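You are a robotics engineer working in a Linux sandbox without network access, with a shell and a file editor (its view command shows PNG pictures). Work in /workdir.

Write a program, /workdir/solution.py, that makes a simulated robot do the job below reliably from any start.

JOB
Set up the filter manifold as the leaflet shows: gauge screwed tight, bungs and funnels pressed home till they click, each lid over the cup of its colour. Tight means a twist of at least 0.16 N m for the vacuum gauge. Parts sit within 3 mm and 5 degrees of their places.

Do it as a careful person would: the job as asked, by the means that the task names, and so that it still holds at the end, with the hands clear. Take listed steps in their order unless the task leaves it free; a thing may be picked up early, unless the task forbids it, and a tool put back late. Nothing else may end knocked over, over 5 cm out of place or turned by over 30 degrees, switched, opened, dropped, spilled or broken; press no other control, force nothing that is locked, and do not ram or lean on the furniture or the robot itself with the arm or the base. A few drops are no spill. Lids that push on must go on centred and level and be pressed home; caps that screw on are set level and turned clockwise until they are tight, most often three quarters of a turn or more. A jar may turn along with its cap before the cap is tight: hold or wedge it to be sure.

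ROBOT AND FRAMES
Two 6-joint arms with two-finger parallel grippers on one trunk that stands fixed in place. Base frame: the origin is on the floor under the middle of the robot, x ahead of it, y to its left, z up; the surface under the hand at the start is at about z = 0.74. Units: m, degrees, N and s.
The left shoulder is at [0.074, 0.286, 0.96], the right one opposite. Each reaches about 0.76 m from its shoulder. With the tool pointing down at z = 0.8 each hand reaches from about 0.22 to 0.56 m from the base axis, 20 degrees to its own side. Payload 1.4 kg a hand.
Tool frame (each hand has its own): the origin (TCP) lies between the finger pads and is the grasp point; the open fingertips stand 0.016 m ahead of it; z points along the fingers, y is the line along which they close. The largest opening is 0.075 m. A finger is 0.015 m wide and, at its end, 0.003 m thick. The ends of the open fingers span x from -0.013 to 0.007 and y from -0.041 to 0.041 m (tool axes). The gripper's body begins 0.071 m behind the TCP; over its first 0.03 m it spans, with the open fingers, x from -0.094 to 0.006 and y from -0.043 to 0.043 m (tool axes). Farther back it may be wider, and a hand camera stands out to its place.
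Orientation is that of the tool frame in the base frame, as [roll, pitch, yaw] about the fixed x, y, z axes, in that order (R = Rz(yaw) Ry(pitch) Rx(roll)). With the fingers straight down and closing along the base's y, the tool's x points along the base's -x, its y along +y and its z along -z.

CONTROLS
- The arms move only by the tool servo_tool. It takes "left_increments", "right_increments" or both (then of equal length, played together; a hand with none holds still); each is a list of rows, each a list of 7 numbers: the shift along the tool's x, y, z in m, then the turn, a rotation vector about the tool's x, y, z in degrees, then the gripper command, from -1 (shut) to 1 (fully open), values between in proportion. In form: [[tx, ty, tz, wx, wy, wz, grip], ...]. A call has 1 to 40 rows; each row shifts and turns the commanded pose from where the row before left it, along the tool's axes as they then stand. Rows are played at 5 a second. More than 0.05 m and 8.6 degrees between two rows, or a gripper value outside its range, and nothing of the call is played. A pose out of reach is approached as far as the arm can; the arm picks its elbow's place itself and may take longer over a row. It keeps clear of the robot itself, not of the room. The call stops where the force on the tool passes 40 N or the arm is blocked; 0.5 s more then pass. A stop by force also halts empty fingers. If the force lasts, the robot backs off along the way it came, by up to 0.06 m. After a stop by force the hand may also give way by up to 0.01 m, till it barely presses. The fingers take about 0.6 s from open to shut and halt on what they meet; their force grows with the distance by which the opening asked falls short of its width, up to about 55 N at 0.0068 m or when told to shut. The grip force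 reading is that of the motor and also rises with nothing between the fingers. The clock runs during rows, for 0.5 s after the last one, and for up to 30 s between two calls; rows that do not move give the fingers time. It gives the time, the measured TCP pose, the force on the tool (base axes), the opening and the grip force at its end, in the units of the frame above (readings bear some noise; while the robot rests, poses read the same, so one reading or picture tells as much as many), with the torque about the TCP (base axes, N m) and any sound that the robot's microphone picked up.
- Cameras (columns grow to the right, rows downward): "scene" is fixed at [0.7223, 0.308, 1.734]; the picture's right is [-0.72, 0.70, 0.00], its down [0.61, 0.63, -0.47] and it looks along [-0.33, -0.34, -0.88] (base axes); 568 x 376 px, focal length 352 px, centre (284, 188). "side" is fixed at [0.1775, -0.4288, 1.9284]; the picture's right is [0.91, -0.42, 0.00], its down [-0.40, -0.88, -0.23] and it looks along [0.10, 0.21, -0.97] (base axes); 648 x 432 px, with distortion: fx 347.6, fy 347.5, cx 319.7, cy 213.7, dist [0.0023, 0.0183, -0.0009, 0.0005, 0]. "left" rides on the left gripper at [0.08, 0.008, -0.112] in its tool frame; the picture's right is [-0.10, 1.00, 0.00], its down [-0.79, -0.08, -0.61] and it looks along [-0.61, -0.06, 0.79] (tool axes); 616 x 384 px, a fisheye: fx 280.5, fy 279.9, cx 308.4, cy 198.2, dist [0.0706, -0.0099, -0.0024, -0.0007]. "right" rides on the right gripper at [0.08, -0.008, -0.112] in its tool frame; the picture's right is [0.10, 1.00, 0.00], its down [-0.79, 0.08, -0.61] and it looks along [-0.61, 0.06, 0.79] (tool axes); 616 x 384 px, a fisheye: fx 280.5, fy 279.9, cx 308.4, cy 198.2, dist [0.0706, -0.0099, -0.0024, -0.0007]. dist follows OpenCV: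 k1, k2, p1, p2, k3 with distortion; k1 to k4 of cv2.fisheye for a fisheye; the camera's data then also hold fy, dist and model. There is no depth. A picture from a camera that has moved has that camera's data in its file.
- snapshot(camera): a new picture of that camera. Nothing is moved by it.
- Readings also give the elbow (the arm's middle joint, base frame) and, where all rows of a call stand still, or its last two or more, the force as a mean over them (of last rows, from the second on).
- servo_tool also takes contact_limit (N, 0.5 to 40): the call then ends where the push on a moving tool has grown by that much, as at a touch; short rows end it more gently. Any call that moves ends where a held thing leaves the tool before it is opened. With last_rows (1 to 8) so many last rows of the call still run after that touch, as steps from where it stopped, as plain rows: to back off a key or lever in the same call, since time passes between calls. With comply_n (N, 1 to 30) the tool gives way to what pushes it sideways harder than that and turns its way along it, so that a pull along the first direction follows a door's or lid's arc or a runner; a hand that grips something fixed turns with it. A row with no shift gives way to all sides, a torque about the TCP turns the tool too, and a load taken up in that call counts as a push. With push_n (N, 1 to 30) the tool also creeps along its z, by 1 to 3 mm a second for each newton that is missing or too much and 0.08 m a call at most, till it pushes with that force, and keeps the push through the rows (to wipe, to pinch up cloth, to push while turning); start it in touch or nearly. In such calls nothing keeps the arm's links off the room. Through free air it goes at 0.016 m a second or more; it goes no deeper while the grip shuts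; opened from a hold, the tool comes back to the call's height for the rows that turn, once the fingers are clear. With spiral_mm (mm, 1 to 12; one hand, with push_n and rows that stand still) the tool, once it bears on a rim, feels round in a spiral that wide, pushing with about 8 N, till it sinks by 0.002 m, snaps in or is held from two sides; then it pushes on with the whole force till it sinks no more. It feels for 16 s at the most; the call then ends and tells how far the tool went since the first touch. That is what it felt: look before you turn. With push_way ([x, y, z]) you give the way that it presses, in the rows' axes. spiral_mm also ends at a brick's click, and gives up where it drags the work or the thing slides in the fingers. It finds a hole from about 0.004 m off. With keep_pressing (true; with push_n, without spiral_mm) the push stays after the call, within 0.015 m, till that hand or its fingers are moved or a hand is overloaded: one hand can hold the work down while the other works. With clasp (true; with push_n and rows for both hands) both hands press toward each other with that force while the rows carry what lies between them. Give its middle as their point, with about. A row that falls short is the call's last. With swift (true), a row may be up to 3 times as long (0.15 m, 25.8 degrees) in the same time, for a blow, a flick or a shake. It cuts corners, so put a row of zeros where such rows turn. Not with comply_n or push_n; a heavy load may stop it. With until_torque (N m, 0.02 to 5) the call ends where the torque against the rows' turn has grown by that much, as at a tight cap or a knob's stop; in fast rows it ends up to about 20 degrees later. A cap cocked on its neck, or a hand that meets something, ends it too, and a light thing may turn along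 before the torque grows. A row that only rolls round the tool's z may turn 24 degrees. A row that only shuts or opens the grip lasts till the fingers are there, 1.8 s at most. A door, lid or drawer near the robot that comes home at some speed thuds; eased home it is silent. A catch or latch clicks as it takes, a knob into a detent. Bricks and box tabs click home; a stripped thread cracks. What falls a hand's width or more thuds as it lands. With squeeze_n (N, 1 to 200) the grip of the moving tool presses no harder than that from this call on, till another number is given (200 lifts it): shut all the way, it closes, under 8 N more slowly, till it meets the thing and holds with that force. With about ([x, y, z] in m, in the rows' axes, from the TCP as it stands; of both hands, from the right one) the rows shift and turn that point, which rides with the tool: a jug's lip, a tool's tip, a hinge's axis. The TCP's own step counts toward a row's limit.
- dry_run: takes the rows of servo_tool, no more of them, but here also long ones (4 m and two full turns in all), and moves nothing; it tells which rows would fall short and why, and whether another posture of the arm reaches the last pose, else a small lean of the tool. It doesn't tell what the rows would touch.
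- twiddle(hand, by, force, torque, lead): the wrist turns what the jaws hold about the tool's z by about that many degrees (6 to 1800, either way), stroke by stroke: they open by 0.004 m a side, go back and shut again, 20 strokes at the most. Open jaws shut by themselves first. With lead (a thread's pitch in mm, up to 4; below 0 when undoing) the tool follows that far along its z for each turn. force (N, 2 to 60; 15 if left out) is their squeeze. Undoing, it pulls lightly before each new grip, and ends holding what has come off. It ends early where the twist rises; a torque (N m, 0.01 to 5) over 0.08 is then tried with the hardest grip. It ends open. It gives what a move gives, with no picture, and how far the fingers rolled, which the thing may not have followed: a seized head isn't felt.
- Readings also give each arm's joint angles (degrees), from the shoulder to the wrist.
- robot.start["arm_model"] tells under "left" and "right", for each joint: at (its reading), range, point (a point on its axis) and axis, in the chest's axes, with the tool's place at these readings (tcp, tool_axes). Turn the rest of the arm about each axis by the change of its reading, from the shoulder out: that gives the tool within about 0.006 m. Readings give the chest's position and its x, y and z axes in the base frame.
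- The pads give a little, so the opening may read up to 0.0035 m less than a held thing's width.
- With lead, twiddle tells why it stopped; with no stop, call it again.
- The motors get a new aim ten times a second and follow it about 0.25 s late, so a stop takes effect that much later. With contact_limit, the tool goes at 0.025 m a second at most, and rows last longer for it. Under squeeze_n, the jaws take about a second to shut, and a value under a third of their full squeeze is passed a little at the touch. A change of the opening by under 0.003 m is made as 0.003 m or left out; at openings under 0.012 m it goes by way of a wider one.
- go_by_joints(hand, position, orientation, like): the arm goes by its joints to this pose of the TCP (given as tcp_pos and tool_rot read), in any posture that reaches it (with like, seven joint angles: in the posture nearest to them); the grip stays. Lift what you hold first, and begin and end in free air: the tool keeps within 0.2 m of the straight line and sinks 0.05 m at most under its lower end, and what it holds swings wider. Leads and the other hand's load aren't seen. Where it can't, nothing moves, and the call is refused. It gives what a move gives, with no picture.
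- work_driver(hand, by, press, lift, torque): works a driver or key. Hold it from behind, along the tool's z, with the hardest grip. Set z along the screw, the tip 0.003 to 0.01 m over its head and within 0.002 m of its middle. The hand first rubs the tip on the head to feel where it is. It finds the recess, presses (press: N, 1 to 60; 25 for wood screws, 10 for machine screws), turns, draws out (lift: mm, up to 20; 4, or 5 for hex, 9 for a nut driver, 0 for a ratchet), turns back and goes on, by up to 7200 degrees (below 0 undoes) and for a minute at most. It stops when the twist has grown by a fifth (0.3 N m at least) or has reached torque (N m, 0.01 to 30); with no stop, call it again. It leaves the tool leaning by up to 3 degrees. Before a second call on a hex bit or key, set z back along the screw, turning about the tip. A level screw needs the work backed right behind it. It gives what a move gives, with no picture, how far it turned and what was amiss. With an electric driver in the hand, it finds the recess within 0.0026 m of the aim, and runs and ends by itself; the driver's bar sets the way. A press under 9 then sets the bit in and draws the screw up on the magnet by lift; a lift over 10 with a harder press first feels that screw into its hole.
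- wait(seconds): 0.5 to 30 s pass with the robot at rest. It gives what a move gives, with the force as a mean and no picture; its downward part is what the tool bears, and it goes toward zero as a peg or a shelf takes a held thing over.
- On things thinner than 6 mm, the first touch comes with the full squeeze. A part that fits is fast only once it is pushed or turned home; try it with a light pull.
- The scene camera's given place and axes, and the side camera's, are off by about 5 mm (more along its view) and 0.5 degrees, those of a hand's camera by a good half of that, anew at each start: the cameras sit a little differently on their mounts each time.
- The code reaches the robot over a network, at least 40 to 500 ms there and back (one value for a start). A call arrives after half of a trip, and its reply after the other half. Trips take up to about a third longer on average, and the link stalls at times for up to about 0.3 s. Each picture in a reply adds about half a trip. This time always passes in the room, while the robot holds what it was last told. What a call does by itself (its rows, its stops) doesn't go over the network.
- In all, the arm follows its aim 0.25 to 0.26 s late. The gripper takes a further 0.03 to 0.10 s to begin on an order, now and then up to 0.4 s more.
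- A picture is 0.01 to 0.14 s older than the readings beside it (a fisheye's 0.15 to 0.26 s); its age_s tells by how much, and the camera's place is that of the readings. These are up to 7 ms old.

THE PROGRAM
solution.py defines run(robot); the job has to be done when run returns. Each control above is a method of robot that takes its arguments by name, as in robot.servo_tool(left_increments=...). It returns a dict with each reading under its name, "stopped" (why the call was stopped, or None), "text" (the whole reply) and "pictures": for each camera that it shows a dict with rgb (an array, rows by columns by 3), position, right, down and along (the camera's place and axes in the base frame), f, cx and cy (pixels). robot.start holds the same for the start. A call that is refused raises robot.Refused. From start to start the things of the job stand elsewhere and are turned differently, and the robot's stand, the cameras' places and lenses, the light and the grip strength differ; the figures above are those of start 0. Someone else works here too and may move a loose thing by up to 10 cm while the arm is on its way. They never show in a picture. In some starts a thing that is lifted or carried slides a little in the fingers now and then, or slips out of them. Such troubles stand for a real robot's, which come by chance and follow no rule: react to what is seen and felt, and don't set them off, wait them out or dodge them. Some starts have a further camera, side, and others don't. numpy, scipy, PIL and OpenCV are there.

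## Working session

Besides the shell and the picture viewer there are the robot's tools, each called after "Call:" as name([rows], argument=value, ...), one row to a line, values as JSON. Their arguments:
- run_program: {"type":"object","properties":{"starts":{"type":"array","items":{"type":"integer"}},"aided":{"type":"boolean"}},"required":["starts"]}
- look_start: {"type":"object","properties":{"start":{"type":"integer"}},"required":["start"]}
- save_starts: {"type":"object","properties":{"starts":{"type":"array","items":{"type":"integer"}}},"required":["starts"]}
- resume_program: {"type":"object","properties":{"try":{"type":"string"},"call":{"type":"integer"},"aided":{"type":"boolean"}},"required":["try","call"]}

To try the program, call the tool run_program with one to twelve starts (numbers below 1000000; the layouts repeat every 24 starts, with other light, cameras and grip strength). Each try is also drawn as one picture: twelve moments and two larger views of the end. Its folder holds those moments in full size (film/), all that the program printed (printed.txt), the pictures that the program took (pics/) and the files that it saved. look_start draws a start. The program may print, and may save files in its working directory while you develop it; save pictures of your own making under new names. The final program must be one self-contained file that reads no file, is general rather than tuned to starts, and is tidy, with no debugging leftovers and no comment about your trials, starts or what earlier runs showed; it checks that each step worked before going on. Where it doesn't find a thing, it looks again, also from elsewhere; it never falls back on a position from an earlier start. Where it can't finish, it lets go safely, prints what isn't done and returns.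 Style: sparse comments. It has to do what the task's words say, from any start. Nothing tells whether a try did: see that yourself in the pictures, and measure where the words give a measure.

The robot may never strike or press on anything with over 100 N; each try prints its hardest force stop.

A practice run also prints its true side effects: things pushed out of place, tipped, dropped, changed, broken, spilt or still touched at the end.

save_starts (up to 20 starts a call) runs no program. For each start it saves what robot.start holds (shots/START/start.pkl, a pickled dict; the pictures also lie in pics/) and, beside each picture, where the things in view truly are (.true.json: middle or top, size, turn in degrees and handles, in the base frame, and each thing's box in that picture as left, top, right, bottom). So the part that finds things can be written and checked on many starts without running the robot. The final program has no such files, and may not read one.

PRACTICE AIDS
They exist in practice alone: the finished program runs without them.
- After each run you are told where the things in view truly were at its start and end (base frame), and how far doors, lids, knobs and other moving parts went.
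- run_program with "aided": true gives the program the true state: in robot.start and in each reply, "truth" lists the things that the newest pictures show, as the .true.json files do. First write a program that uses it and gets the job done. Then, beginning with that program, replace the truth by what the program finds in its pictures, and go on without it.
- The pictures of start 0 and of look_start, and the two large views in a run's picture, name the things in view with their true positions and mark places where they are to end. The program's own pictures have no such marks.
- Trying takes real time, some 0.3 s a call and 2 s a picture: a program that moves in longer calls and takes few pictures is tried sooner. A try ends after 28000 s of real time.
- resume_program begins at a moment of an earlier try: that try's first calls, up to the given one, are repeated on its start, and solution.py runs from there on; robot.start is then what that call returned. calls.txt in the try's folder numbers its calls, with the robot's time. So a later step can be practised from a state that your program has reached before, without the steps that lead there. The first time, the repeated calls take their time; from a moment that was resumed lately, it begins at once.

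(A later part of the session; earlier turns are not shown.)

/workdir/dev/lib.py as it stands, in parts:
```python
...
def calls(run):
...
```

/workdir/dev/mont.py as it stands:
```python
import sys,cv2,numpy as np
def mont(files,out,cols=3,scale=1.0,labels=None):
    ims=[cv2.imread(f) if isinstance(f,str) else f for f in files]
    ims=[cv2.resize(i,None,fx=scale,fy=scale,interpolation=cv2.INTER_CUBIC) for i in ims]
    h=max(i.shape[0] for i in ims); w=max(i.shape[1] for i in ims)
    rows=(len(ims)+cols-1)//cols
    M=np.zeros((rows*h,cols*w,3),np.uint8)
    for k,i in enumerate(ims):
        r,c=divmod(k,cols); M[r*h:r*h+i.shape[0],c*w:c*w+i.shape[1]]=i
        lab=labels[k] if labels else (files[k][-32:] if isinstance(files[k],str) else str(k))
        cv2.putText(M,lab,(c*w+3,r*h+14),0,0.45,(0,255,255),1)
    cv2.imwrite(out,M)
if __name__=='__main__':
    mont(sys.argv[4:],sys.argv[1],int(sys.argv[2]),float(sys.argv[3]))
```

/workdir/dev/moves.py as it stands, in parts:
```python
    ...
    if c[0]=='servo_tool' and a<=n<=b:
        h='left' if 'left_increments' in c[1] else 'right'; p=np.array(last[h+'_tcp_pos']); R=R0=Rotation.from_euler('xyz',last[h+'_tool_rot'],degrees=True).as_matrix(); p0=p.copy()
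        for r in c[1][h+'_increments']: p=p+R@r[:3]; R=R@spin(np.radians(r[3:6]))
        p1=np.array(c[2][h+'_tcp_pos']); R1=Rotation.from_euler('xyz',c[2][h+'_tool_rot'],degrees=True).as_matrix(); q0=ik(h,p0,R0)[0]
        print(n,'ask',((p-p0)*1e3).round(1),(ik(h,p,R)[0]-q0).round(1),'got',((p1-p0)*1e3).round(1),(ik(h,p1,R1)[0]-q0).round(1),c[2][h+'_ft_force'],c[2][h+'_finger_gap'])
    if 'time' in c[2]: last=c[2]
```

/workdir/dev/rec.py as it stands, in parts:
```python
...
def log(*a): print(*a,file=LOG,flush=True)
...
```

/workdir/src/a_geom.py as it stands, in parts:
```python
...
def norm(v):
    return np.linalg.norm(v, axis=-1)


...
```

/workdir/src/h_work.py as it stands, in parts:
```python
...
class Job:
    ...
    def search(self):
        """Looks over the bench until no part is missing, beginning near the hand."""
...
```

View /workdir/runs/021_start3/film.png

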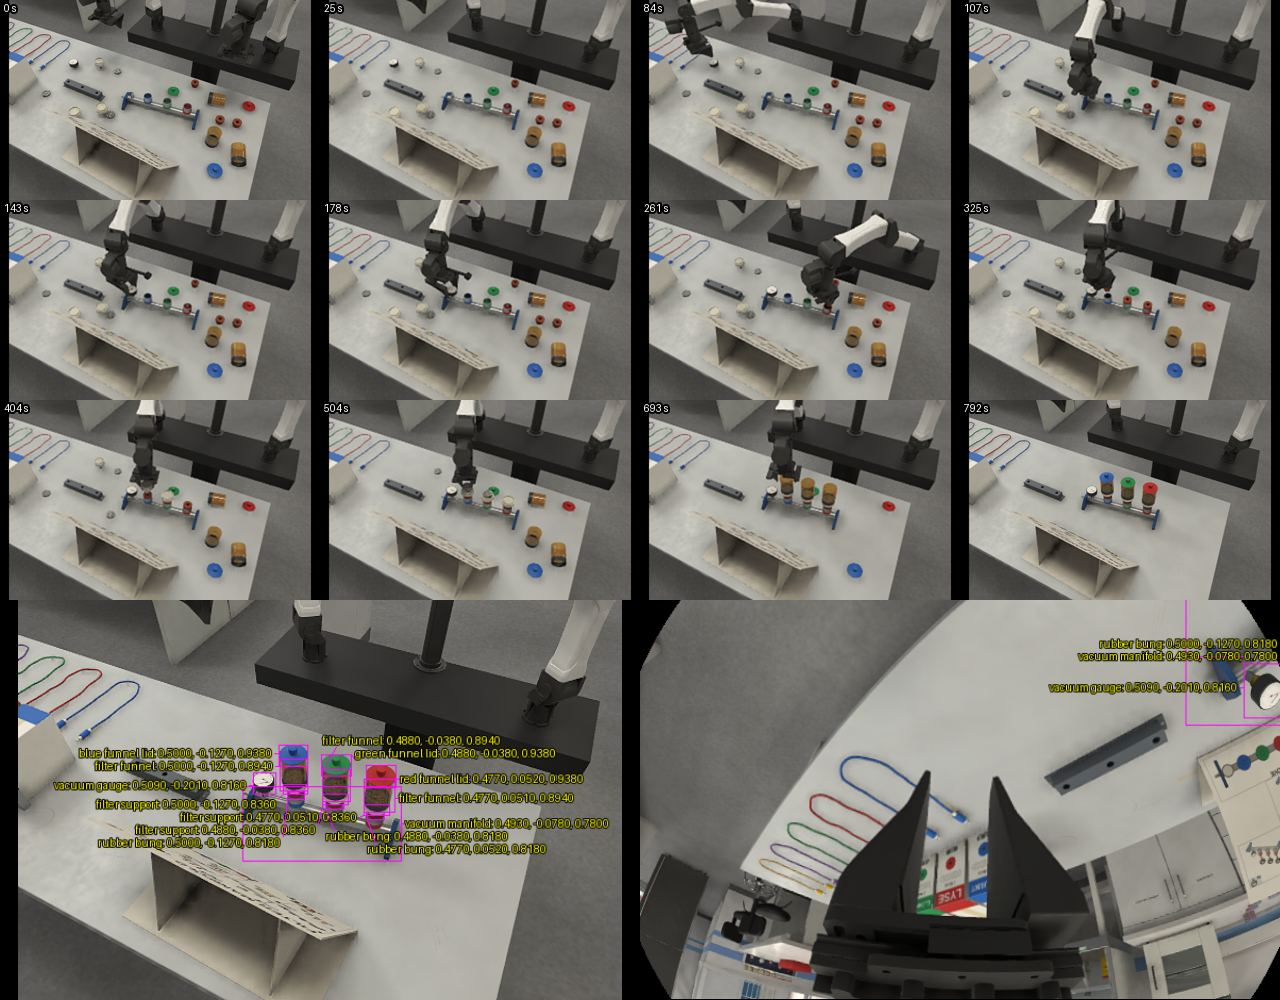

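```bash
cd /workdir && cat > dev/lg.sh <<'E'
awk -v a=$2 -v b=$3 '$1>=a && $1<=b' /workdir/runs/$1/log.txt | sed 's/ M \[[^]]*\]//' | cut -c1-${W:-170}
E
sh dev/lg.sh 021_start16 205 250; echo; sh dev/lg.sh 021_start13 203 302
```

```text
206 371   load 4.8 0.3 20.7 shift 8.1 0.0 -10.0 turn 0.7 q 0.50
206 371   sight M -0.1 -2.3 3.6 q 0.83 play 0.0 0.0 0.0 ERR -12.9 0.3 5.0 tilt 1 | ERR -0.7 -0.5 0.7 tilt 1
208 373   load 4.8 0.3 20.7 shift 8.0 -0.0 -9.9 turn 0.7 q 0.56
208 373   sight M 0.1 0.8 2.4 q 0.83 play 0.0 0.0 0.0 ERR -13.4 0.8 4.2 tilt 1 | ERR -1.3 0.0 0.1 tilt 1
212 377   press 3.5 p 449.8 -292.9 877.6 F [-0.8, -0.6, 6.4] gap 52.8  foot 87.5
213 379   press 3.5 p 451.9 -293.1 877.7 F [-2.4, 0.0, 4.1] gap 52.8  foot 87.8
217 383   press 3.5 p 449.4 -294.0 877.7 F [-3.8, 0.7, 3.6] gap 52.8  foot 87.6
218 385   press 3.5 p 450.2 -293.8 877.7 F [-1.7, 1.0, 4.4] gap 52.8  foot 87.7
221 388   press 3.5 p 443.9 -293.0 877.5 F [-0.2, 0.2, 4.5] gap 52.8  foot 87.4
222 389   press 3.5 p 444.5 -293.2 877.5 F [0.1, 0.4, 4.5] gap 52.8  foot 87.4
229 397   press 3.5 p 448.2 -291.1 877.9 F [-0.5, -0.7, 3.4] gap 52.8  foot 87.8
230 398   press 3.5 p 448.7 -291.2 877.5 F [-1.1, 0.5, 3.2] gap 52.8  foot 87.5
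233 402   press 3.5 p 447.3 -294.8 877.8 F [0.9, -0.7, 4.2] gap 52.8  foot 87.7
234 403   press 3.5 p 447.8 -294.9 877.4 F [0.2, 0.8, 4.1] gap 52.8  foot 87.3
238 407   press 3.5 p 452.0 -293.1 877.6 F [0.2, 0.2, 0.6] gap 52.8  foot 87.5
239 409   press 3.5 p 454.9 -293.7 876.3 F [0.3, -0.4, 3.9] gap 52.8  foot 86.3
243 414   press 3.5 p 441.2 -293.5 876.9 F [-0.2, 0.3, -0.1] gap 52.8  foot 86.8
244 415   press 3.5 p 441.6 -294.0 866.8 F [0.3, 0.4, 0.9] gap 52.8  foot 76.7
245 417   press 3.5 p 441.9 -294.4 856.7 F [0.0, 0.9, 1.6] gap 52.8  foot 66.6
248 420   sight M -0.6 0.0 3.9 q 0.85 play 0.0 0.0 0.0
248 420  INSPECT ('support', 2) 5.1 4.8 0.1 tilt 1.0 q 0.14 true 
248 420 CARRY right  support at 405.7 -746.7 768.0 tilt 0 pitch 18 roll -5 cost 0.1 -> ('support', 0) pitch 18 roll -3 cost 0.1 grip (54, 35, 7, 0, 0) cpu 40
250 424   refit support -1.1 3.0 0.2 q 0.64

203 409   refit support 0.2 -1.6 -0.3 q 0.57
207 413   refit support -13.1 10.8 -0.4 q 0.24
207 413 TROUBLE a support is not where it was p 509.0 -789.2 790.1 F [0.0, -0.1, 1.9] gap 67.5 
209 417 SEARCH {('support', None): 1}
212 421   REACH as the arm can: row 1 (row 1: the arm can't take that pose from this posture; short by 0.01 m and 7.0 degrees) [-46.  59.  18.  80.  91.  -2.]
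213 421  found  support at 508.0 -797.6 768.0 tilt 0 {}
213 421 CARRY right  support at 508.0 -797.6 768.0 tilt 0 pitch 48 roll 0 cost 0.5 -> ('support', 2) pitch 48 roll -3 cost 0.5 grip (54, 35, 7, 0, 0) cpu 33
215 424   refit support 1.7 4.2 -0.5 q 0.53
217 427   refit support -1.6 8.1 -0.3 q 0.35
217 427 TROUBLE a support has moved p 505.6 -788.7 814.9 F [-1.0, -0.9, 1.2] gap 67.5 
219 431 CARRY right  support at 508.1 -785.3 767.2 tilt 0 pitch 42 roll 1 cost 0.5 -> ('support', 2) pitch 42 roll -4 cost 0.3 grip (54, 35, 7, 0, 0) cpu 34
221 432   refit support 2.6 -10.2 -0.6 q 0.59
224 436   refit support -4.0 -3.4 0.5 q 0.60
224 436 TROUBLE a support has moved p 508.0 -793.1 816.1 F [-3.8, 4.7, 1.7] gap 67.5 
226 440 CARRY right  support at 506.8 -799.0 767.1 tilt 0 pitch 48 roll 0 cost 0.5 -> ('support', 2) pitch 48 roll -3 cost 0.5 grip (54, 35, 7, 0, 0) cpu 35
228 442   refit support 5.0 2.9 -0.5 q 0.59
231 446   refit support 0.3 4.4 -1.0 q 0.49
233 448   refit support 0.7 -0.4 -0.4 q 0.49
234 451   shut p 508.9 -787.4 788.4 F [-4.0, 3.4, 1.3] gap 52.8 
238 458   load 13.1 0.1 20.2 shift -2.3 -0.0 3.2 turn 0.7 q 0.61
238 458   sight M 0.1 2.0 0.2 q 0.83 play 0.0 0.0 0.0 ERR 2.4 -0.9 0.2 tilt 1 | ERR -1.6 -0.6 0.7 tilt 1
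240 460   load 13.1 0.1 20.2 shift -0.3 0.1 0.5 turn 0.1 q 0.63
240 460   sight M -0.5 0.5 0.3 q 0.85 play 0.0 0.0 0.0 ERR 1.8 -0.7 0.9 tilt 1 | ERR 1.3 -0.8 1.1 tilt 1
243 465   press 3.5 p 438.4 -329.6 881.3 F [-4.1, -0.7, 7.4] gap 52.8  foot 90.3
244 466   press 3.5 p 438.4 -329.5 881.4 F [-2.7, 0.8, 3.4] gap 52.8  foot 90.4
248 472   press 3.5 p 436.8 -329.5 876.7 F [0.0, 0.3, 2.1] gap 52.8  foot 85.5
249 473   press 3.5 p 436.6 -329.8 868.0 F [-9.2, 0.5, 14.9] gap 52.8  foot 76.9
250 475   press 3.5 p 436.3 -329.9 869.1 F [-2.1, -0.8, 1.9] gap 52.8  foot 78.0
255 482   press 3.5 p 435.3 -329.8 881.2 F [-3.3, 2.0, 5.5] gap 52.8  foot 90.2
256 483   press 3.5 p 435.6 -329.8 881.1 F [-2.5, -0.5, 4.6] gap 52.8  foot 90.1
261 490   press 3.5 p 437.9 -327.9 880.3 F [0.0, -0.4, 0.9] gap 52.8  foot 89.3
262 491   press 3.5 p 438.6 -329.4 874.4 F [0.5, -0.6, 2.1] gap 52.8  foot 83.5
263 493   press 3.5 p 439.1 -329.3 871.0 F [-5.1, -0.2, 6.6] gap 52.8  foot 80.1
264 495   press 3.5 p 439.1 -329.2 871.1 F [-4.4, -0.4, 5.0] gap 52.8  foot 80.2
270 503   press 3.5 p 437.7 -330.9 879.3 F [0.8, -0.3, 2.2] gap 52.8  foot 88.3
271 504   press 3.5 p 438.5 -330.6 873.8 F [0.4, -0.1, 1.1] gap 52.8  foot 82.8
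272 506   press 3.5 p 439.0 -330.1 871.0 F [-5.6, 0.7, 8.1] gap 52.8  foot 80.1
273 508   press 3.5 p 439.0 -330.3 871.2 F [-4.1, 1.0, 3.6] gap 52.8  foot 80.3
277 513   press 3.5 p 439.7 -330.0 877.0 F [0.0, 0.1, 1.2] gap 52.8  foot 86.0
278 514   press 3.5 p 440.4 -330.7 870.9 F [-8.6, -0.3, 12.9] gap 52.8  foot 79.9
279 516   press 3.5 p 441.1 -329.7 872.0 F [-0.5, -0.3, 3.0] gap 52.8  foot 81.0
286 525   settle 7 left 0.8 0.5 0.1
287 526   press 3.5 p 433.4 -329.3 881.4 F [-1.0, 1.4, 5.0] gap 52.8  foot 90.5
288 528   press 3.5 p 434.0 -328.9 881.0 F [-0.7, 0.0, 4.0] gap 52.8  foot 90.1
288 528 TROUBLE a support would not go in p 434.0 -328.9 881.0 F [-0.7, 0.0, 4.0] gap 52.8 
292 535   load 13.1 0.1 20.2 shift -12.0 -0.4 4.1 turn 2.1 q 0.33
295 541   press 2.5 p 510.7 -789.5 786.5 F [-5.4, 4.1, 2.7] gap 52.8  foot -4.5
296 543   press 2.5 p 512.8 -791.9 786.0 F [0.9, -0.5, 3.9] gap 52.8  foot -4.9
300 549 CARRY right  support at 512.8 -792.0 765.1 tilt 0 pitch 48 roll 1 cost 0.5 -> ('support', 2) pitch 48 roll 5 cost 0.5 grip (54, 35, 7, 0, 0) cpu 36
302 551   refit support 11.1 -15.7 0.0 q 0.11
302 551 TROUBLE a support is not where it was p 509.7 -789.4 862.3 F [-5.6, 7.3, -0.1] gap 68.9 
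```

```bash
cd /workdir && sh dev/lg.sh 021_start16 190 205; python dev/mont.py view/a.png 4 0.5 runs/021_start16/fit_20{6,8}_sight.jpg runs/021_start13/fit_207_refit.jpg runs/021_start13/fit_217_refit.jpg runs/021_start13/fit_240_sight.jpg runs/021_start13/fit_302_refit.jpg runs/021_start13/fit_313_refit.jpg runs/021_start13/fit_328_refit.jpg
```

```text
190 349   press 18 p 454.4 -292.3 836.9 F [0.5, 0.8, 16.4] gap 36.8 snap foot 60.1
192 352 CARRY right  support at 614.8 -576.2 768.0 tilt 0 pitch 30 roll -3 cost 0.3 -> ('support', 2) pitch 30 roll 3 cost 0.2 grip (54, 35, 7, 0, 0) cpu 39
194 356   refit support 4.2 -2.4 0.5 q 0.48
197 359   refit support 4.4 -3.5 -0.0 q 0.36
201 362   refit support 0.5 -1.3 0.5 q 0.39
202 365   shut p 619.7 -580.4 789.2 F [7.2, -4.2, -0.6] gap 52.8 
```

View /workdir/view/a.png

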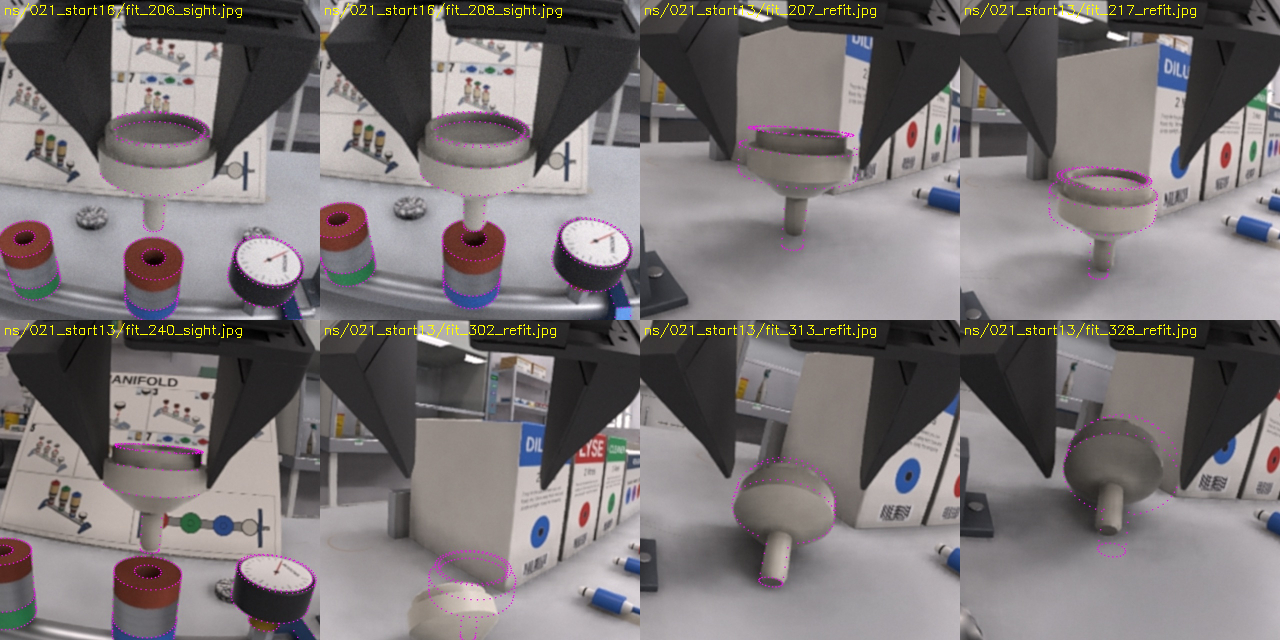

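```bash
cd /workdir && cat > dev/errs.py <<'E'
import sys,re,glob,numpy as np
rows={}
for pat in sys.argv[1:]:
  for f in sorted(glob.glob('/workdir/runs/%s/log.txt'%pat)):
    kind=None; last=None
    for l in open(f):
        if 'CARRY' in l:
            kind=re.search(r'(gauge|bung|support|disc|funnel|lid) at',l).group(1); pitch=re.findall(r'pitch (\d+)',l)[-1]; last=None
        if '  load ' in l: q=l.split()[-1]; tn=l.split()[-3]
        m=re.search(r'M (\S+) (\S+) (\S+) q.*ERR (\S+) (\S+) (\S+) tilt (\S+) \| ERR (\S+) (\S+) (\S+)',l)
        if m:
            r=(f.split('/')[-2][4:],l.split()[0],pitch,q,tn,*m.groups())
            if last: rows[kind][-1]=r
            else: rows.setdefault(kind,[]).append(r)
            last=1
for k,v in rows.items():
    print(k)
    for r in v: print('  %-10s %4s pitch %3s q %s turn %4s Mz %4s | held %5s %5s %5s tilt %2s | seen %5s %5s %5s'%(*r[:5],r[7],*r[8:]))
E
python dev/errs.py '021*'
```

```text
bung
  start13     135 pitch  30 q 0.76 turn  0.2 Mz  0.2 | held   0.9   0.7   0.6 tilt  1 | seen  -0.0   0.7   1.1
  start13     162 pitch   6 q 0.74 turn  0.7 Mz  0.4 | held  -1.2  -0.4   1.4 tilt  0 | seen  -1.5  -0.3   2.0
  start13     189 pitch   0 q 0.73 turn  0.9 Mz  0.7 | held   0.0  -0.5   1.6 tilt  0 | seen   0.2  -0.5   1.5
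  start16     133 pitch  30 q 0.72 turn  0.3 Mz  4.5 | held  -1.3   0.4   1.2 tilt  1 | seen  -2.9   0.4   2.1
  start16     159 pitch   6 q 0.65 turn  0.8 Mz  2.2 | held  -1.9   0.1   2.3 tilt  0 | seen  -1.0   0.1   1.4
  start16     182 pitch   0 q 0.62 turn  0.9 Mz  2.4 | held  -1.3   0.0   1.5 tilt  0 | seen  -1.2   0.0   1.8
  start3      132 pitch   6 q 0.69 turn  1.3 Mz  2.5 | held  -1.5  -0.6   2.2 tilt  1 | seen  -2.1  -0.6   3.5
  start3      156 pitch  18 q 0.81 turn  0.3 Mz  2.1 | held  -0.8   0.4   1.9 tilt  0 | seen  -0.4   0.4   1.7
  start3      181 pitch   0 q 0.79 turn  0.6 Mz  1.9 | held   1.0   1.0   1.5 tilt  0 | seen   1.6   1.1   1.1
  start8      129 pitch   6 q 0.60 turn  0.6 Mz  0.9 | held  -1.4  -0.7   0.3 tilt  1 | seen  -2.3  -0.5   1.7
  start8      178 pitch   0 q 0.61 turn  1.2 Mz  1.4 | held  -1.3  -0.4   1.0 tilt  0 | seen  -1.5  -0.4   1.7
  start8      205 pitch  36 q 0.85 turn  0.1 Mz  3.9 | held  -1.0  -1.3  -0.7 tilt  0 | seen   0.9  -1.3  -1.4
support
  start13     240 pitch  48 q 0.63 turn  0.1 Mz  0.3 | held   1.8  -0.7   0.9 tilt  1 | seen   1.3  -0.8   1.1
  start16     208 pitch  30 q 0.56 turn  0.7 Mz  2.4 | held -13.4   0.8   4.2 tilt  1 | seen  -1.3   0.0   0.1
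  start16     263 pitch  18 q 0.43 turn  1.1 Mz  3.0 | held   2.8  -0.7   5.9 tilt  1 | seen   0.7  -0.5   0.8
  start16     292 pitch   0 q 0.67 turn  1.1 Mz  2.6 | held   0.7  -0.1   2.3 tilt  0 | seen   1.8   0.2   1.0
  start3      208 pitch  36 q 0.54 turn  1.3 Mz  1.1 | held   5.1  -0.7   6.9 tilt  1 | seen   0.2  -0.5   1.0
  start3      244 pitch  18 q 0.59 turn  0.4 Mz  0.9 | held  -0.2  -0.6   1.5 tilt  0 | seen   0.1  -0.6   1.1
  start3      267 pitch  12 q 0.68 turn  1.2 Mz  2.5 | held  -0.4   0.2   3.0 tilt  2 | seen   0.4   0.2   2.1
  start8      260 pitch  42 q 0.60 turn  0.5 Mz  0.7 | held  -0.2   0.5   1.0 tilt  0 | seen   2.8   0.8  -0.0
  start8      289 pitch  18 q 0.50 turn  1.0 Mz  1.1 | held  -3.3   0.5   4.0 tilt  0 | seen   0.6  -0.0  -0.3
  start8      327 pitch   6 q 0.55 turn  0.4 Mz  1.2 | held   1.2  -0.3   1.7 tilt  1 | seen   4.3  -0.4  -3.1
disc
  start16     321 pitch   6 q 0.65 turn  1.5 Mz  3.0 | held  -0.9  -0.9   2.7 tilt  1 | seen  -0.2  -0.7   2.0
  start16     345 pitch  12 q 0.47 turn  0.0 Mz  3.0 | held   0.1  -1.5   0.4 tilt  0 | seen   1.3  -1.5  -0.2
  start16     365 pitch   6 q 0.45 turn  1.4 Mz  2.9 | held  -0.5   0.1   1.5 tilt  1 | seen  11.3  -0.8  -9.3
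  start3      299 pitch  42 q 0.45 turn  1.4 Mz  0.9 | held   3.1  -0.0   2.7 tilt  0 | seen   2.9  -0.2  -0.0
  start3      322 pitch  18 q 0.52 turn  0.2 Mz  1.6 | held  -1.9  -0.9   2.4 tilt  1 | seen  -2.4  -0.9   2.7
  start3      344 pitch  24 q 0.44 turn  3.1 Mz  1.6 | held  -0.6  -0.3   1.4 tilt  1 | seen  14.3  -1.0  -5.6
  start8      350 pitch   6 q 0.76 turn  5.1 Mz  1.4 | held  -0.8  -0.3   0.3 tilt  0 | seen   7.6  -0.3  -6.0
  start8      376 pitch   6 q 0.44 turn  1.2 Mz  0.8 | held  -0.1  -0.8   0.8 tilt  0 | seen   8.8  -1.2  -6.8
  start8      397 pitch   6 q 0.47 turn  0.5 Mz  0.9 | held  -1.3  -1.0   0.4 tilt  1 | seen  10.9  -1.6 -10.6
funnel
  start16     387 pitch  54 q 0.66 turn  0.4 Mz  1.2 | held   0.3   0.3   0.4 tilt  2 | seen   1.1   0.4   0.3
  start16     425 pitch  66 q 0.87 turn  2.2 Mz  3.2 | held  12.7  -4.6  -2.0 tilt  2 | seen  15.8  -4.7  -3.3
  start3      367 pitch  66 q 0.76 turn  1.2 Mz -1.8 | held   2.5  -0.2  -1.6 tilt  0 | seen   3.6  -0.5  -2.1
  start3      413 pitch  42 q 0.70 turn  0.0 Mz  1.9 | held   0.4   0.6  -0.2 tilt  1 | seen   1.0   0.2  -1.6
  start3      448 pitch  42 q 0.74 turn  0.3 Mz  0.5 | held   1.7   0.7  -0.9 tilt  0 | seen   2.4   0.8  -0.9
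  start8      417 pitch  42 q 0.76 turn  0.1 Mz  2.1 | held   1.2   0.5  -1.5 tilt  1 | seen   1.5   0.6  -1.9
  start8      486 pitch  66 q 0.86 turn  0.7 Mz -0.1 | held   0.6   0.8  -0.2 tilt  0 | seen   2.8   0.4  -0.2
  start8      558 pitch  90 q 0.41 turn  0.7 Mz  0.5 | held  28.2 -23.9  -4.9 tilt  1 | seen  29.9 -24.0  -4.5
  start8      638 pitch  90 q 0.33 turn  1.5 Mz  0.6 | held  27.6 -21.6  -5.3 tilt  1 | seen  31.2 -21.7  -4.6
  start8      713 pitch  90 q 0.64 turn  0.6 Mz  1.1 | held  43.6 -14.7  -3.3 tilt  1 | seen  44.4 -14.6  -3.3
lid
  start3      483 pitch  42 q 0.77 turn  0.6 Mz -2.6 | held   2.2  -0.1  -2.0 tilt  1 | seen   3.4  -0.1  -2.6
  start3      503 pitch  18 q 0.69 turn  0.4 Mz  2.5 | held  -0.8  -0.6   2.3 tilt  1 | seen  -0.8  -0.7   2.3
  start3      525 pitch  18 q 0.70 turn  0.1 Mz  1.9 | held   0.7  -0.4   1.7 tilt  1 | seen   0.5  -0.4   1.9
```

```bash
cd /workdir && sh dev/lg.sh 021_start8 455 620 | grep -v "refit\|settle"
```

```text
455 666   sight M 2.3 0.8 4.7 q 0.85 play 0.0 0.0 0.0
455 666  INSPECT ('funnel', 0) -1.9 0.1 0.4 tilt 1.4 q 0.87 true ERR 0.0 -0.6 0.5 tilt 0
455 666 CARRY right  funnel at 270.1 -200.8 767.7 tilt 90 pitch 24 roll -23 cost 0.1 -> ('funnel', 1) pitch 66 roll 3 cost 0.9 grip (55.5, 45, 0, 0, 0) cpu 51
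465 682   shut p 278.3 -183.7 768.7 F [0.1, -0.6, 1.6] gap 55.4 
467 683 TROUBLE stopped in row 4 (right hand): the held thing left the tool; the commanded pose is now the measured one p 278.7 -183.6 820.8 F [-0.4, 0.9, -3.4] gap 45.7 
469 686 SEARCH {('funnel', None): 1}
473 690  found  funnel at 275.0 -199.6 767.7 tilt 90 {}
473 690 CARRY right  funnel at 275.0 -199.6 767.7 tilt 90 pitch 24 roll -23 cost 0.1 -> ('funnel', 1) pitch 66 roll 3 cost 0.9 grip (55.5, 45, 0, 0, 0) cpu 53
480 699   shut p 282.9 -181.8 769.3 F [-0.2, -1.2, 2.1] gap 54.7 
484 705   load 16.7 0.1 7.9 shift 0.9 0.2 -2.0 turn 0.6 q 0.83
484 705   sight M -4.4 -0.6 1.8 q 0.83 play -0.9 -0.1 -0.1 ERR -3.1 -0.3 1.6 tilt 2 | ERR -1.0 -0.6 1.6 tilt 2
486 706   load 16.7 0.1 7.9 shift 0.9 0.3 -2.0 turn 0.7 q 0.86
486 706   sight M 1.8 3.7 -0.1 q 0.98 play 0.2 -0.2 0.0 ERR 0.6 0.8 -0.2 tilt 0 | ERR 2.8 0.4 -0.2 tilt 0
489 710   press 3.5 p 440.2 -106.0 916.8 F [-1.2, -1.8, 3.6] gap 54.0  foot 121.4
490 712   press 3.5 p 440.6 -106.5 913.1 F [-0.3, -0.5, 3.6] gap 53.6  foot 117.7
491 713   press 3.5 p 441.7 -106.2 912.9 F [-0.6, -1.1, 4.7] gap 53.6  foot 117.5
495 718   sight M -0.4 -3.6 1.0 q 0.79 play 0.0 0.0 0.0
495 718  INSPECT ('funnel', 1) -0.9 0.4 2.4 tilt 1.0 q 0.83 true ERR -0.7 -0.1 1.5 tilt 0
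497 720   sight M -0.3 0.3 1.1 q 0.76 play 0.0 0.0 0.0
497 720  INSPECT ('funnel', 1) -0.9 0.5 2.3 tilt 1.0 q 0.83 true ERR -0.7 -0.1 1.5 tilt 0
499 722   sight M -0.0 -0.4 1.1 q 0.78 play 0.0 0.0 0.0
499 722  INSPECT ('funnel', 1) -1.0 0.8 2.1 tilt 0.7 q 0.77 true ERR -0.8 -0.1 1.5 tilt 0
500 724   shut p 436.3 -110.1 920.7 F [4.4, 1.5, 3.9] gap 55.1 
502 727   press 10 p 435.6 -110.3 919.4 F [3.0, 1.3, 12.7] gap 54.7  
503 729   press 18 p 434.8 -110.6 918.2 F [1.9, 2.0, 18.5] gap 54.7  
504 730   press 25 p 434.3 -110.8 915.4 F [1.6, 0.9, 24.7] gap 54.7 snap 
507 733   sight M 0.2 0.1 1.1 q 0.80 play 0.0 0.0 0.0
507 733  INSPECT ('funnel', 1) -0.9 0.2 1.5 tilt 0.8 q 0.79 true ERR 0.6 0.2 0.5 tilt 0
507 733 CARRY left  funnel at 551.6 320.4 767.7 tilt 90 pitch 12 roll -9 cost 0.2 -> ('funnel', 2) pitch 90 roll 3 cost 1.9 grip (55.5, 30, 0, 0, 0.1) cpu 55
510 741 TROUBLE a funnel has moved p 548.1 305.7 838.2 F [0.6, -0.1, 0.9] gap 68.8 
512 744 CARRY left  funnel at 550.5 336.3 768.0 tilt 90 pitch 12 roll -9 cost 0.2 -> ('funnel', 2) pitch 90 roll 3 cost 1.9 grip (55.5, 30, 0, 0, 0.1) cpu 56
525 758   shut p 548.1 333.0 768.3 F [3.4, -4.0, 11.5] gap 53.6 
529 765   load -2.1 0.6 -0.6 shift 7.3 0.1 -3.6 turn 0.2 q 0.68
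529 765 TROUBLE the manifold is not where it was p 441.2 -201.7 931.1 F [-2.5, 3.9, 1.0] gap 53.3 
533 773   load -2.1 0.6 -0.6 shift 13.3 0.1 -3.6 turn 0.3 q 0.70
535 777   press 2.5 p 548.0 330.2 769.5 F [6.5, -1.5, 2.4] gap 53.3  foot 30.2
536 778   press 2.5 p 547.5 330.3 768.7 F [4.9, -1.1, 6.3] gap 53.3  foot 29.4
540 784 CARRY left  funnel at 550.4 332.2 769.0 tilt 90 pitch 6 roll -13 cost 0.0 -> ('funnel', 2) pitch 96 roll -8 cost 2.0 grip (55.5, 45, 0, 0, 0) cpu 58
542 786 TROUBLE a funnel has moved p 565.4 331.0 842.8 F [0.1, -0.5, 0.5] gap 72.0 
544 789 CARRY left  funnel at 537.4 335.9 769.1 tilt 90 pitch 0 roll -14 cost 0.1 -> ('funnel', 2) pitch 90 roll 3 cost 1.9 grip (55.5, 30, 0, 0, 0.1) cpu 59
552 798   shut p 539.7 346.4 767.9 F [-3.0, -1.3, -0.3] gap 53.6 
556 806   load -0.2 0.9 -2.0 shift 0.3 0.1 -1.5 turn 0.8 q 0.67
556 806   sight M 11.0 -7.5 1.9 q 0.60 play 0.0 0.0 0.0 ERR 22.5 -14.8 -3.5 tilt 0 | ERR 24.0 -14.8 -3.2 tilt 0
558 807   load -0.2 0.9 -2.0 shift 0.4 0.2 -1.7 turn 0.7 q 0.41
558 807   sight M 4.7 -8.8 0.5 q 0.43 play 0.0 0.0 0.0 ERR 28.2 -23.9 -4.9 tilt 1 | ERR 29.9 -24.0 -4.5 tilt 1
567 817   press 3.5 p 471.2 -227.5 908.6 F [1.9, -2.0, 7.2] gap 53.6  foot 131.4
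575 825   press 3.5 p 473.7 -226.5 906.1 F [4.0, -5.8, 7.3] gap 53.6  foot 128.8
583 833   press 3.5 p 468.7 -224.4 906.4 F [3.3, 0.5, 7.5] gap 53.6  foot 129.1
590 840   press 3.5 p 471.9 -223.4 906.0 F [3.1, -4.2, 6.1] gap 53.6  foot 128.7
598 849   press 3.5 p 471.5 -227.5 905.8 F [4.0, 0.5, 6.3] gap 53.6  foot 128.5
606 857   press 3.5 p 475.9 -227.7 903.4 F [-1.3, 4.7, 6.5] gap 53.6  foot 126.1
614 865   press 3.5 p 466.0 -225.0 905.9 F [4.4, 0.7, 5.9] gap 53.6  foot 128.6
614 865 TROUBLE a funnel would not go in p 466.0 -225.0 905.9 F [4.4, 0.7, 5.9] gap 53.6 
618 873   load -0.2 0.9 -2.0 shift -3.2 0.1 3.3 turn 0.2 q 0.36
620 877   press 2.5 p 539.4 349.6 773.3 F [-6.4, 1.1, 5.0] gap 53.6  foot 35.6
```

```bash
cd /workdir && sh dev/lg.sh 021_start8 456 466 ; sh dev/lg.sh 021_start8 509 526| grep -v CARRY; cd runs; python ../dev/mont.py ../view/a.png 4 0.5 021_start8/fit_{486,529,556,558}_sight.jpg 021_start8/fit_{350,397}_sight.jpg 021_start3/fit_{299_sight,309_inspect}.jpg
```

```text
458 674   refit funnel -0.4 -1.3 0.3 q 0.86
460 676   refit funnel -0.5 0.8 0.5 q 0.79
464 679   refit funnel 0.5 -0.2 0.7 q 0.79
465 682   shut p 278.3 -183.7 768.7 F [0.1, -0.6, 1.6] gap 55.4 
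510 741   refit funnel -1.1 15.8 0.3 q 0.63
510 741 TROUBLE a funnel has moved p 548.1 305.7 838.2 F [0.6, -0.1, 0.9] gap 68.8 
514 746   refit funnel 1.4 -3.2 0.2 q 0.68
516 748   refit funnel -1.4 3.0 0.5 q 0.53
523 756   settle 7 left -0.1 -1.9 0.7
524 756   refit funnel -0.1 -3.8 0.4 q 0.64
525 758   shut p 548.1 333.0 768.3 F [3.4, -4.0, 11.5] gap 53.6 [ WARN:0@0.016] global loadsave.cpp:275 findDecoder imread_('021_start8/fit_529_sight.jpg'): can't open/read file: check file path/integrity
Traceback (most recent call last):
  File "/workdir/runs/../dev/mont.py", line 14, in <module>
    mont(sys.argv[4:],sys.argv[1],int(sys.argv[2]),float(sys.argv[3]))
    ~~~~^^^^^^^^^^^^^^^^^^^^^^^^^^^^^^^^^^^^^^^^^^^^^^^^^^^^^^^^^^^^^^
  File "/workdir/runs/../dev/mont.py", line 4, in mont
    ims=[cv2.resize(i,None,fx=scale,fy=scale,interpolation=cv2.INTER_CUBIC) for i in ims]
         ~~~~~~~~~~^^^^^^^^^^^^^^^^^^^^^^^^^^^^^^^^^^^^^^^^^^^^^^^^^^^^^^^^
cv2.error: OpenCV(4.12.0) /io/opencv/modules/imgproc/src/resize.cpp:4208: error: (-215:Assertion failed) !ssize.empty() in function 'resize'
```

View /workdir/view/a.png

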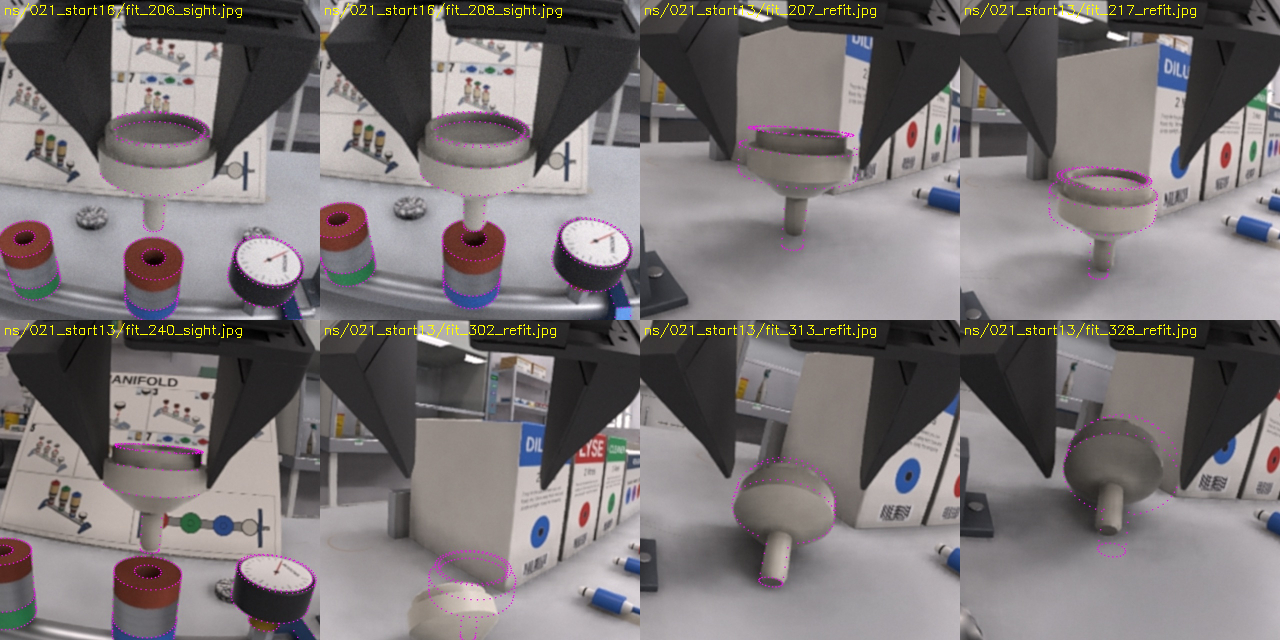

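```bash
cd /workdir/runs; ls 021_start8/pics | head -4; python ../dev/mont.py ../view/a.png 4 0.5 021_start8/fit_{486,556,558}_sight.jpg 021_start3/fit_367_sight.jpg 021_start8/fit_{350,397}_sight.jpg 021_start3/fit_{299_sight,309_inspect}.jpg; sed -n 1,62p ../dev/lib.py | cut -c1-200
```

```text
000_left.json
000_left.png
000_right.json
000_right.png
import glob,sys,pickle,time,os
sys.path.insert(0,'/workdir/dev')
from mont import mont
for _f in sorted(glob.glob('/workdir/src/*.py')): exec(compile(open(_f).read(),_f,'exec'))
np.set_printoptions(precision=4,suppress=True,linewidth=200)
def draw(view,bodies,others=(),size=400,pad=12,pts=None):
    o=Outline(view,bodies,others); u=o.pixels if len(o.pixels) else view.project(np.array([b.middle for b in bodies]))
    lo=u.min(0)-pad; hi=u.max(0)+pad; c=(lo+hi)/2; w=max((hi-lo).max(),40); s=size/w
    M=np.array([[s,0,size/2-s*c[0]],[0,s,size/2-s*c[1]]]); im=cv2.warpAffine(view.rgb,M,(size,size),flags=cv2.INTER_CUBIC)[...,::-1].copy()
    if len(o.pixels):
        off,wt=o.match(1.5)
        for p,f,k in zip(o.pixels,off,wt): cv2.circle(im,tuple(((M@[*p,1])*16).round().astype(int).tolist()),18,(0,255,0) if abs(f)<.8 and k>.15 else (255,0,255),-1,cv2.LINE_AA,4)
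    return im[::-1,::-1].copy() if view.fisheye else im
def calls(run):
    out=[]; f=open(f'/workdir/runs/{run}/calls.pkl','rb')
    while True:
        try: out.append(pickle.load(f))
        except EOFError: break
    files=sorted((x for x in glob.glob(f'/workdir/runs/{run}/pics/*.png') if not os.path.basename(x).startswith('000')),key=lambda x:int(os.path.basename(x).split('_')[0]))
    snaps=[c for c in out if c[0]=='snapshot']
    for c,x in zip(snaps,files): c[2]['pictures'][c[1]['camera']]['file']=x
    return out
def pic(c):
    p=dict(c[2]['pictures'][c[1]['camera']]); p['rgb']=cv2.imread(p['file'])[...,::-1].copy(); return p
def survey(run,n=20):
    C=calls(run); snaps=[c for c in C if c[0]=='snapshot']; it=iter(snaps)
    rb=type('R',(),dict(start=C[0][2],snapshot=lambda s,camera:{'pictures':{camera:pic(next(it))}}))()
    arms={h:Arm(rb,h) for h in SIDE}; views=[]; last=C[0][2]
    for c in C[3:]:
        if c[0]=='snapshot':
            a=arms[c[1]['camera']]; a.reply=last; views.append(a.view_of(pic(c)))
            if len(views)==n: break
        else: last=c[2]
    for a in arms.values(): a.find_mount([v for v in views if v.arm is a]); a.reply=last
    T={}
    for c in [C[0]]+snaps[:n+2]:
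        for t in c[2].get('truth') or []:
            if not any(k[0]==t['name'] and norm(np.subtract(k[1],t['centre']))<.01 for k in T): T[t['name'],tuple(t['centre'])]=t
    return list(arms.values()),views,list(T.values())
def views_of(run,cal='009_start0'):
    C=calls(run); snaps=[c for c in C if c[0]=='snapshot']; it=iter(snaps)
    rb=type('R',(),dict(start=C[0][2],snapshot=lambda s,camera:{'pictures':{camera:pic(next(it))}}))()
    arms={h:Arm(rb,h) for h in SIDE}; K=pickle.load(open(f'/workdir/dev/cal_{cal}.pkl','rb'))[0]; V={}; last=C[0][2]
    for a in arms.values(): a.errors,a.mount,a.white=K[a.hand]
    for n,c in enumerate(C):
        if c[0]=='snapshot':
            a=arms[c[1]['camera']]; a.reply=last; w=V[n]=a.view_of(pic(c)); w.cover(Body("hand",*a.pose,shape=gripper(a.gap))); w.tcp=a.pose
        elif 'time' in c[2]: last=c[2]
    return V
import json
def things(s):
    T={}
    for f in glob.glob(f'/workdir/shots/{s}/pics/*.true.json'):
        for t in json.load(open(f))['things']: T[(t['name'],tuple(t.get('centre',t.get('top'))))]=t
    return [T[k] for k in sorted(T)]
def run_of(s): return '0%d_start%d'%(15+s//12,24+s)
def calibrated(s):
    arms,views,T=survey(run_of(s),21); K,plays,marks=pickle.load(open(f'/workdir/dev/cal/{s}.pkl','rb'))
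    for a in arms: a.errors,a.mount,a.white=K[a.hand]
    for w,p in zip(views,plays): w.play=p; w.arm.place_view(w)
    return arms,views,marks
def kind_of(t): return [k for k in ('lid','manifold','gauge','bung','support','disc','funnel') if k in t['name']][0]
```

View /workdir/view/a.png

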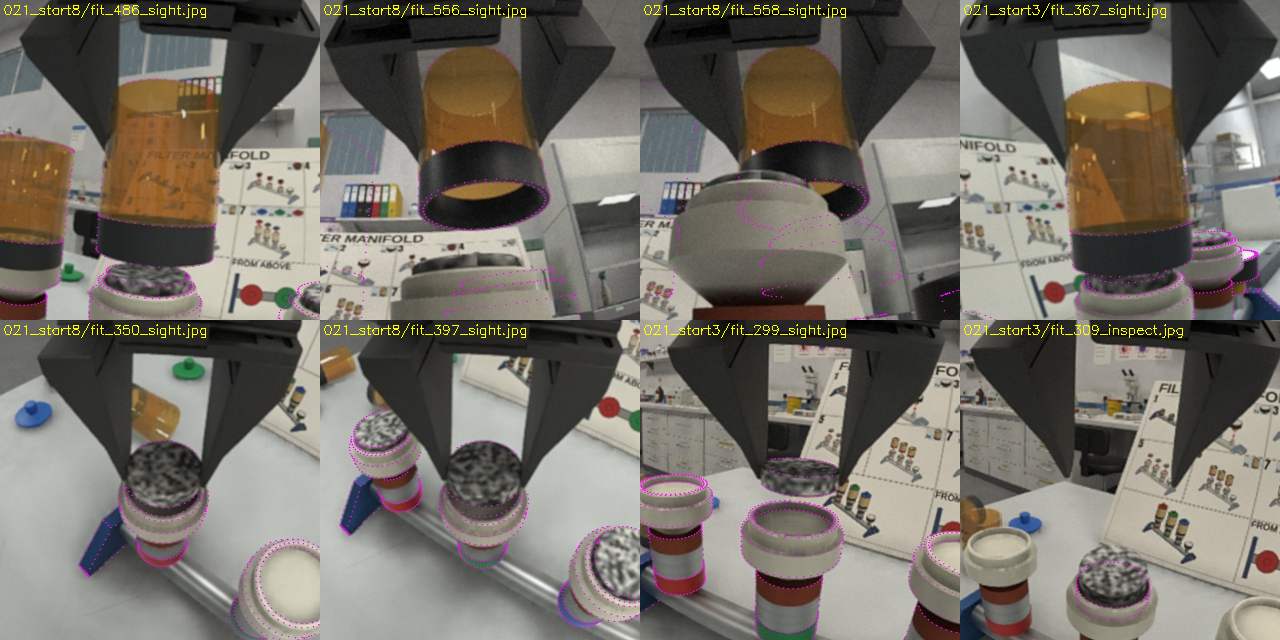

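```bash
cd /workdir; cat dev/moves.py; cat > dev/t30.py <<'E'
from lib import *
C=calls(sys.argv[1]); h=sys.argv[4]
for n in range(int(sys.argv[2]),int(sys.argv[3])):
    c=C[n]
    if c[0]=='snapshot':
        T=[t for t in c[2]['truth'] if sys.argv[5] in t['name']]; t=min(T,key=lambda t:norm(np.subtract(t['centre'],p))); print(n,'snap',t['centre'],t['tilt']); continue
    r=c[2]; rows=np.array(c[1][h+'_increments']); R=Rotation.from_euler('xyz',r[h+'_tool_rot'],degrees=True).as_matrix(); p=r[h+'_tcp_pos']
    print(n,'cmd',(R@rows[:,:3].sum(0)*1e3).round(1),c[1].get('push_n',''),'p',(np.array(p)*1e3).round(1),r[h+'_tool_rot'][1],r[h+'_ft_force'])
E
cd dev; python t30.py 021_start13 239 265 right support
```

```text
exec(open('/workdir/dev/lib.py').read())
run,a,b=sys.argv[1],int(sys.argv[2]),int(sys.argv[3]); C=calls(run); last=None
for n,c in enumerate(C):
    if c[0]=='servo_tool' and a<=n<=b:
        h='left' if 'left_increments' in c[1] else 'right'; p=np.array(last[h+'_tcp_pos']); R=R0=Rotation.from_euler('xyz',last[h+'_tool_rot'],degrees=True).as_matrix(); p0=p.copy()
        for r in c[1][h+'_increments']: p=p+R@r[:3]; R=R@spin(np.radians(r[3:6]))
        p1=np.array(c[2][h+'_tcp_pos']); R1=Rotation.from_euler('xyz',c[2][h+'_tool_rot'],degrees=True).as_matrix(); q0=ik(h,p0,R0)[0]
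        print(n,'ask',((p-p0)*1e3).round(1),(ik(h,p,R)[0]-q0).round(1),'got',((p1-p0)*1e3).round(1),(ik(h,p1,R1)[0]-q0).round(1),c[2][h+'_ft_force'],c[2][h+'_finger_gap'])
    if 'time' in c[2]: last=c[2]
239 cmd [  1.    2.9 -23.5]  p [ 436.4 -330.2  887.5] 44.0 [-0.3, -0.7, 1.2]
240 snap [0.442, -0.332, 0.874] 1
241 cmd [-0.6  0.2 -7.7]  p [ 435.9 -330.9  878.6] 44.0 [-2.2, -0.1, 1.5]
242 cmd [-0.1  0.6 -0.5]  p [ 436.1 -329.8  878.3] 43.9 [-0.7, -1.1, 1.6]
243 cmd [0. 0. 0.] 3.5 p [ 439.7 -330.3  872.1] 45.0 [-4.1, -0.7, 7.4]
244 cmd [0. 0. 0.] 3.5 p [ 439.7 -330.2  872.2] 45.0 [-2.7, 0.8, 3.4]
245 cmd [-1.   0.2  4.7]  p [ 436.2 -329.7  872.7] 43.4 [-0.4, 0.2, -2.4]
246 cmd [ 1.7 -0.2  4.2]  p [ 437.6 -329.7  876.9] 43.9 [3.3, -1.0, -0.2]
247 cmd [ 0.5 -0.1  0.6]  p [ 438.6 -329.9  878. ] 44.1 [-0.8, 0.1, -2.4]
248 cmd [0. 0. 0.] 3.5 p [ 437.9 -330.2  867.6] 43.8 [0.0, 0.3, 2.1]
249 cmd [0. 0. 0.] 3.5 p [ 437.7 -330.5  858.8] 44.0 [-9.2, 0.5, 14.9]
250 cmd [0. 0. 0.] 3.5 p [ 437.4 -330.6  860. ] 43.8 [-2.1, -0.8, 1.9]
251 cmd [-4.   0.3 16.8]  p [ 434.7 -329.6  875.9] 44.5 [0.1, 1.1, -2.5]
252 cmd [-0.9 -0.4  1.3]  p [ 433.9 -329.5  877.3] 43.8 [0.0, -0.1, -2.9]
253 cmd [-0.4 -0.5  0.3]  p [ 433.1 -329.3  877.6] 44.0 [1.6, -0.4, -1.0]
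254 cmd [ 0.1 -0.6  0.1]  p [ 433.2 -330.7  877.6] 44.0 [0.5, -0.1, -0.2]
255 cmd [0. 0. 0.] 3.5 p [ 436.6 -330.5  871.9] 45.1 [-3.3, 2.0, 5.5]
256 cmd [0. 0. 0.] 3.5 p [ 436.9 -330.5  871.8] 45.2 [-2.5, -0.5, 4.6]
257 cmd [-0.9  2.   5.1]  p [ 434.7 -329.   873.6] 44.0 [0.0, -0.5, -1.7]
258 cmd [0.8 0.7 3.3]  p [ 432.7 -327.9  874.3] 43.4 [-0.1, 0.0, -1.8]
259 cmd [ 2.4 -0.2  2.8]  p [ 433.7 -327.4  876.6] 43.6 [-0.9, -0.8, -0.8]
260 cmd [ 1.3 -0.5  0.8]  p [ 435.3 -328.   877.9] 43.9 [2.4, -1.1, -0.4]
261 cmd [0. 0. 0.] 3.5 p [ 439.1 -328.7  871.1] 44.8 [0.0, -0.4, 0.9]
262 cmd [0. 0. 0.] 3.5 p [ 439.8 -330.2  865.1] 45.1 [0.5, -0.6, 2.1]
263 cmd [0. 0. 0.] 3.5 p [ 440.4 -330.1  861.6] 45.4 [-5.1, -0.2, 6.6]
264 cmd [0. 0. 0.] 3.5 p [ 440.4 -330.   861.7] 45.4 [-4.4, -0.4, 5.0]
```

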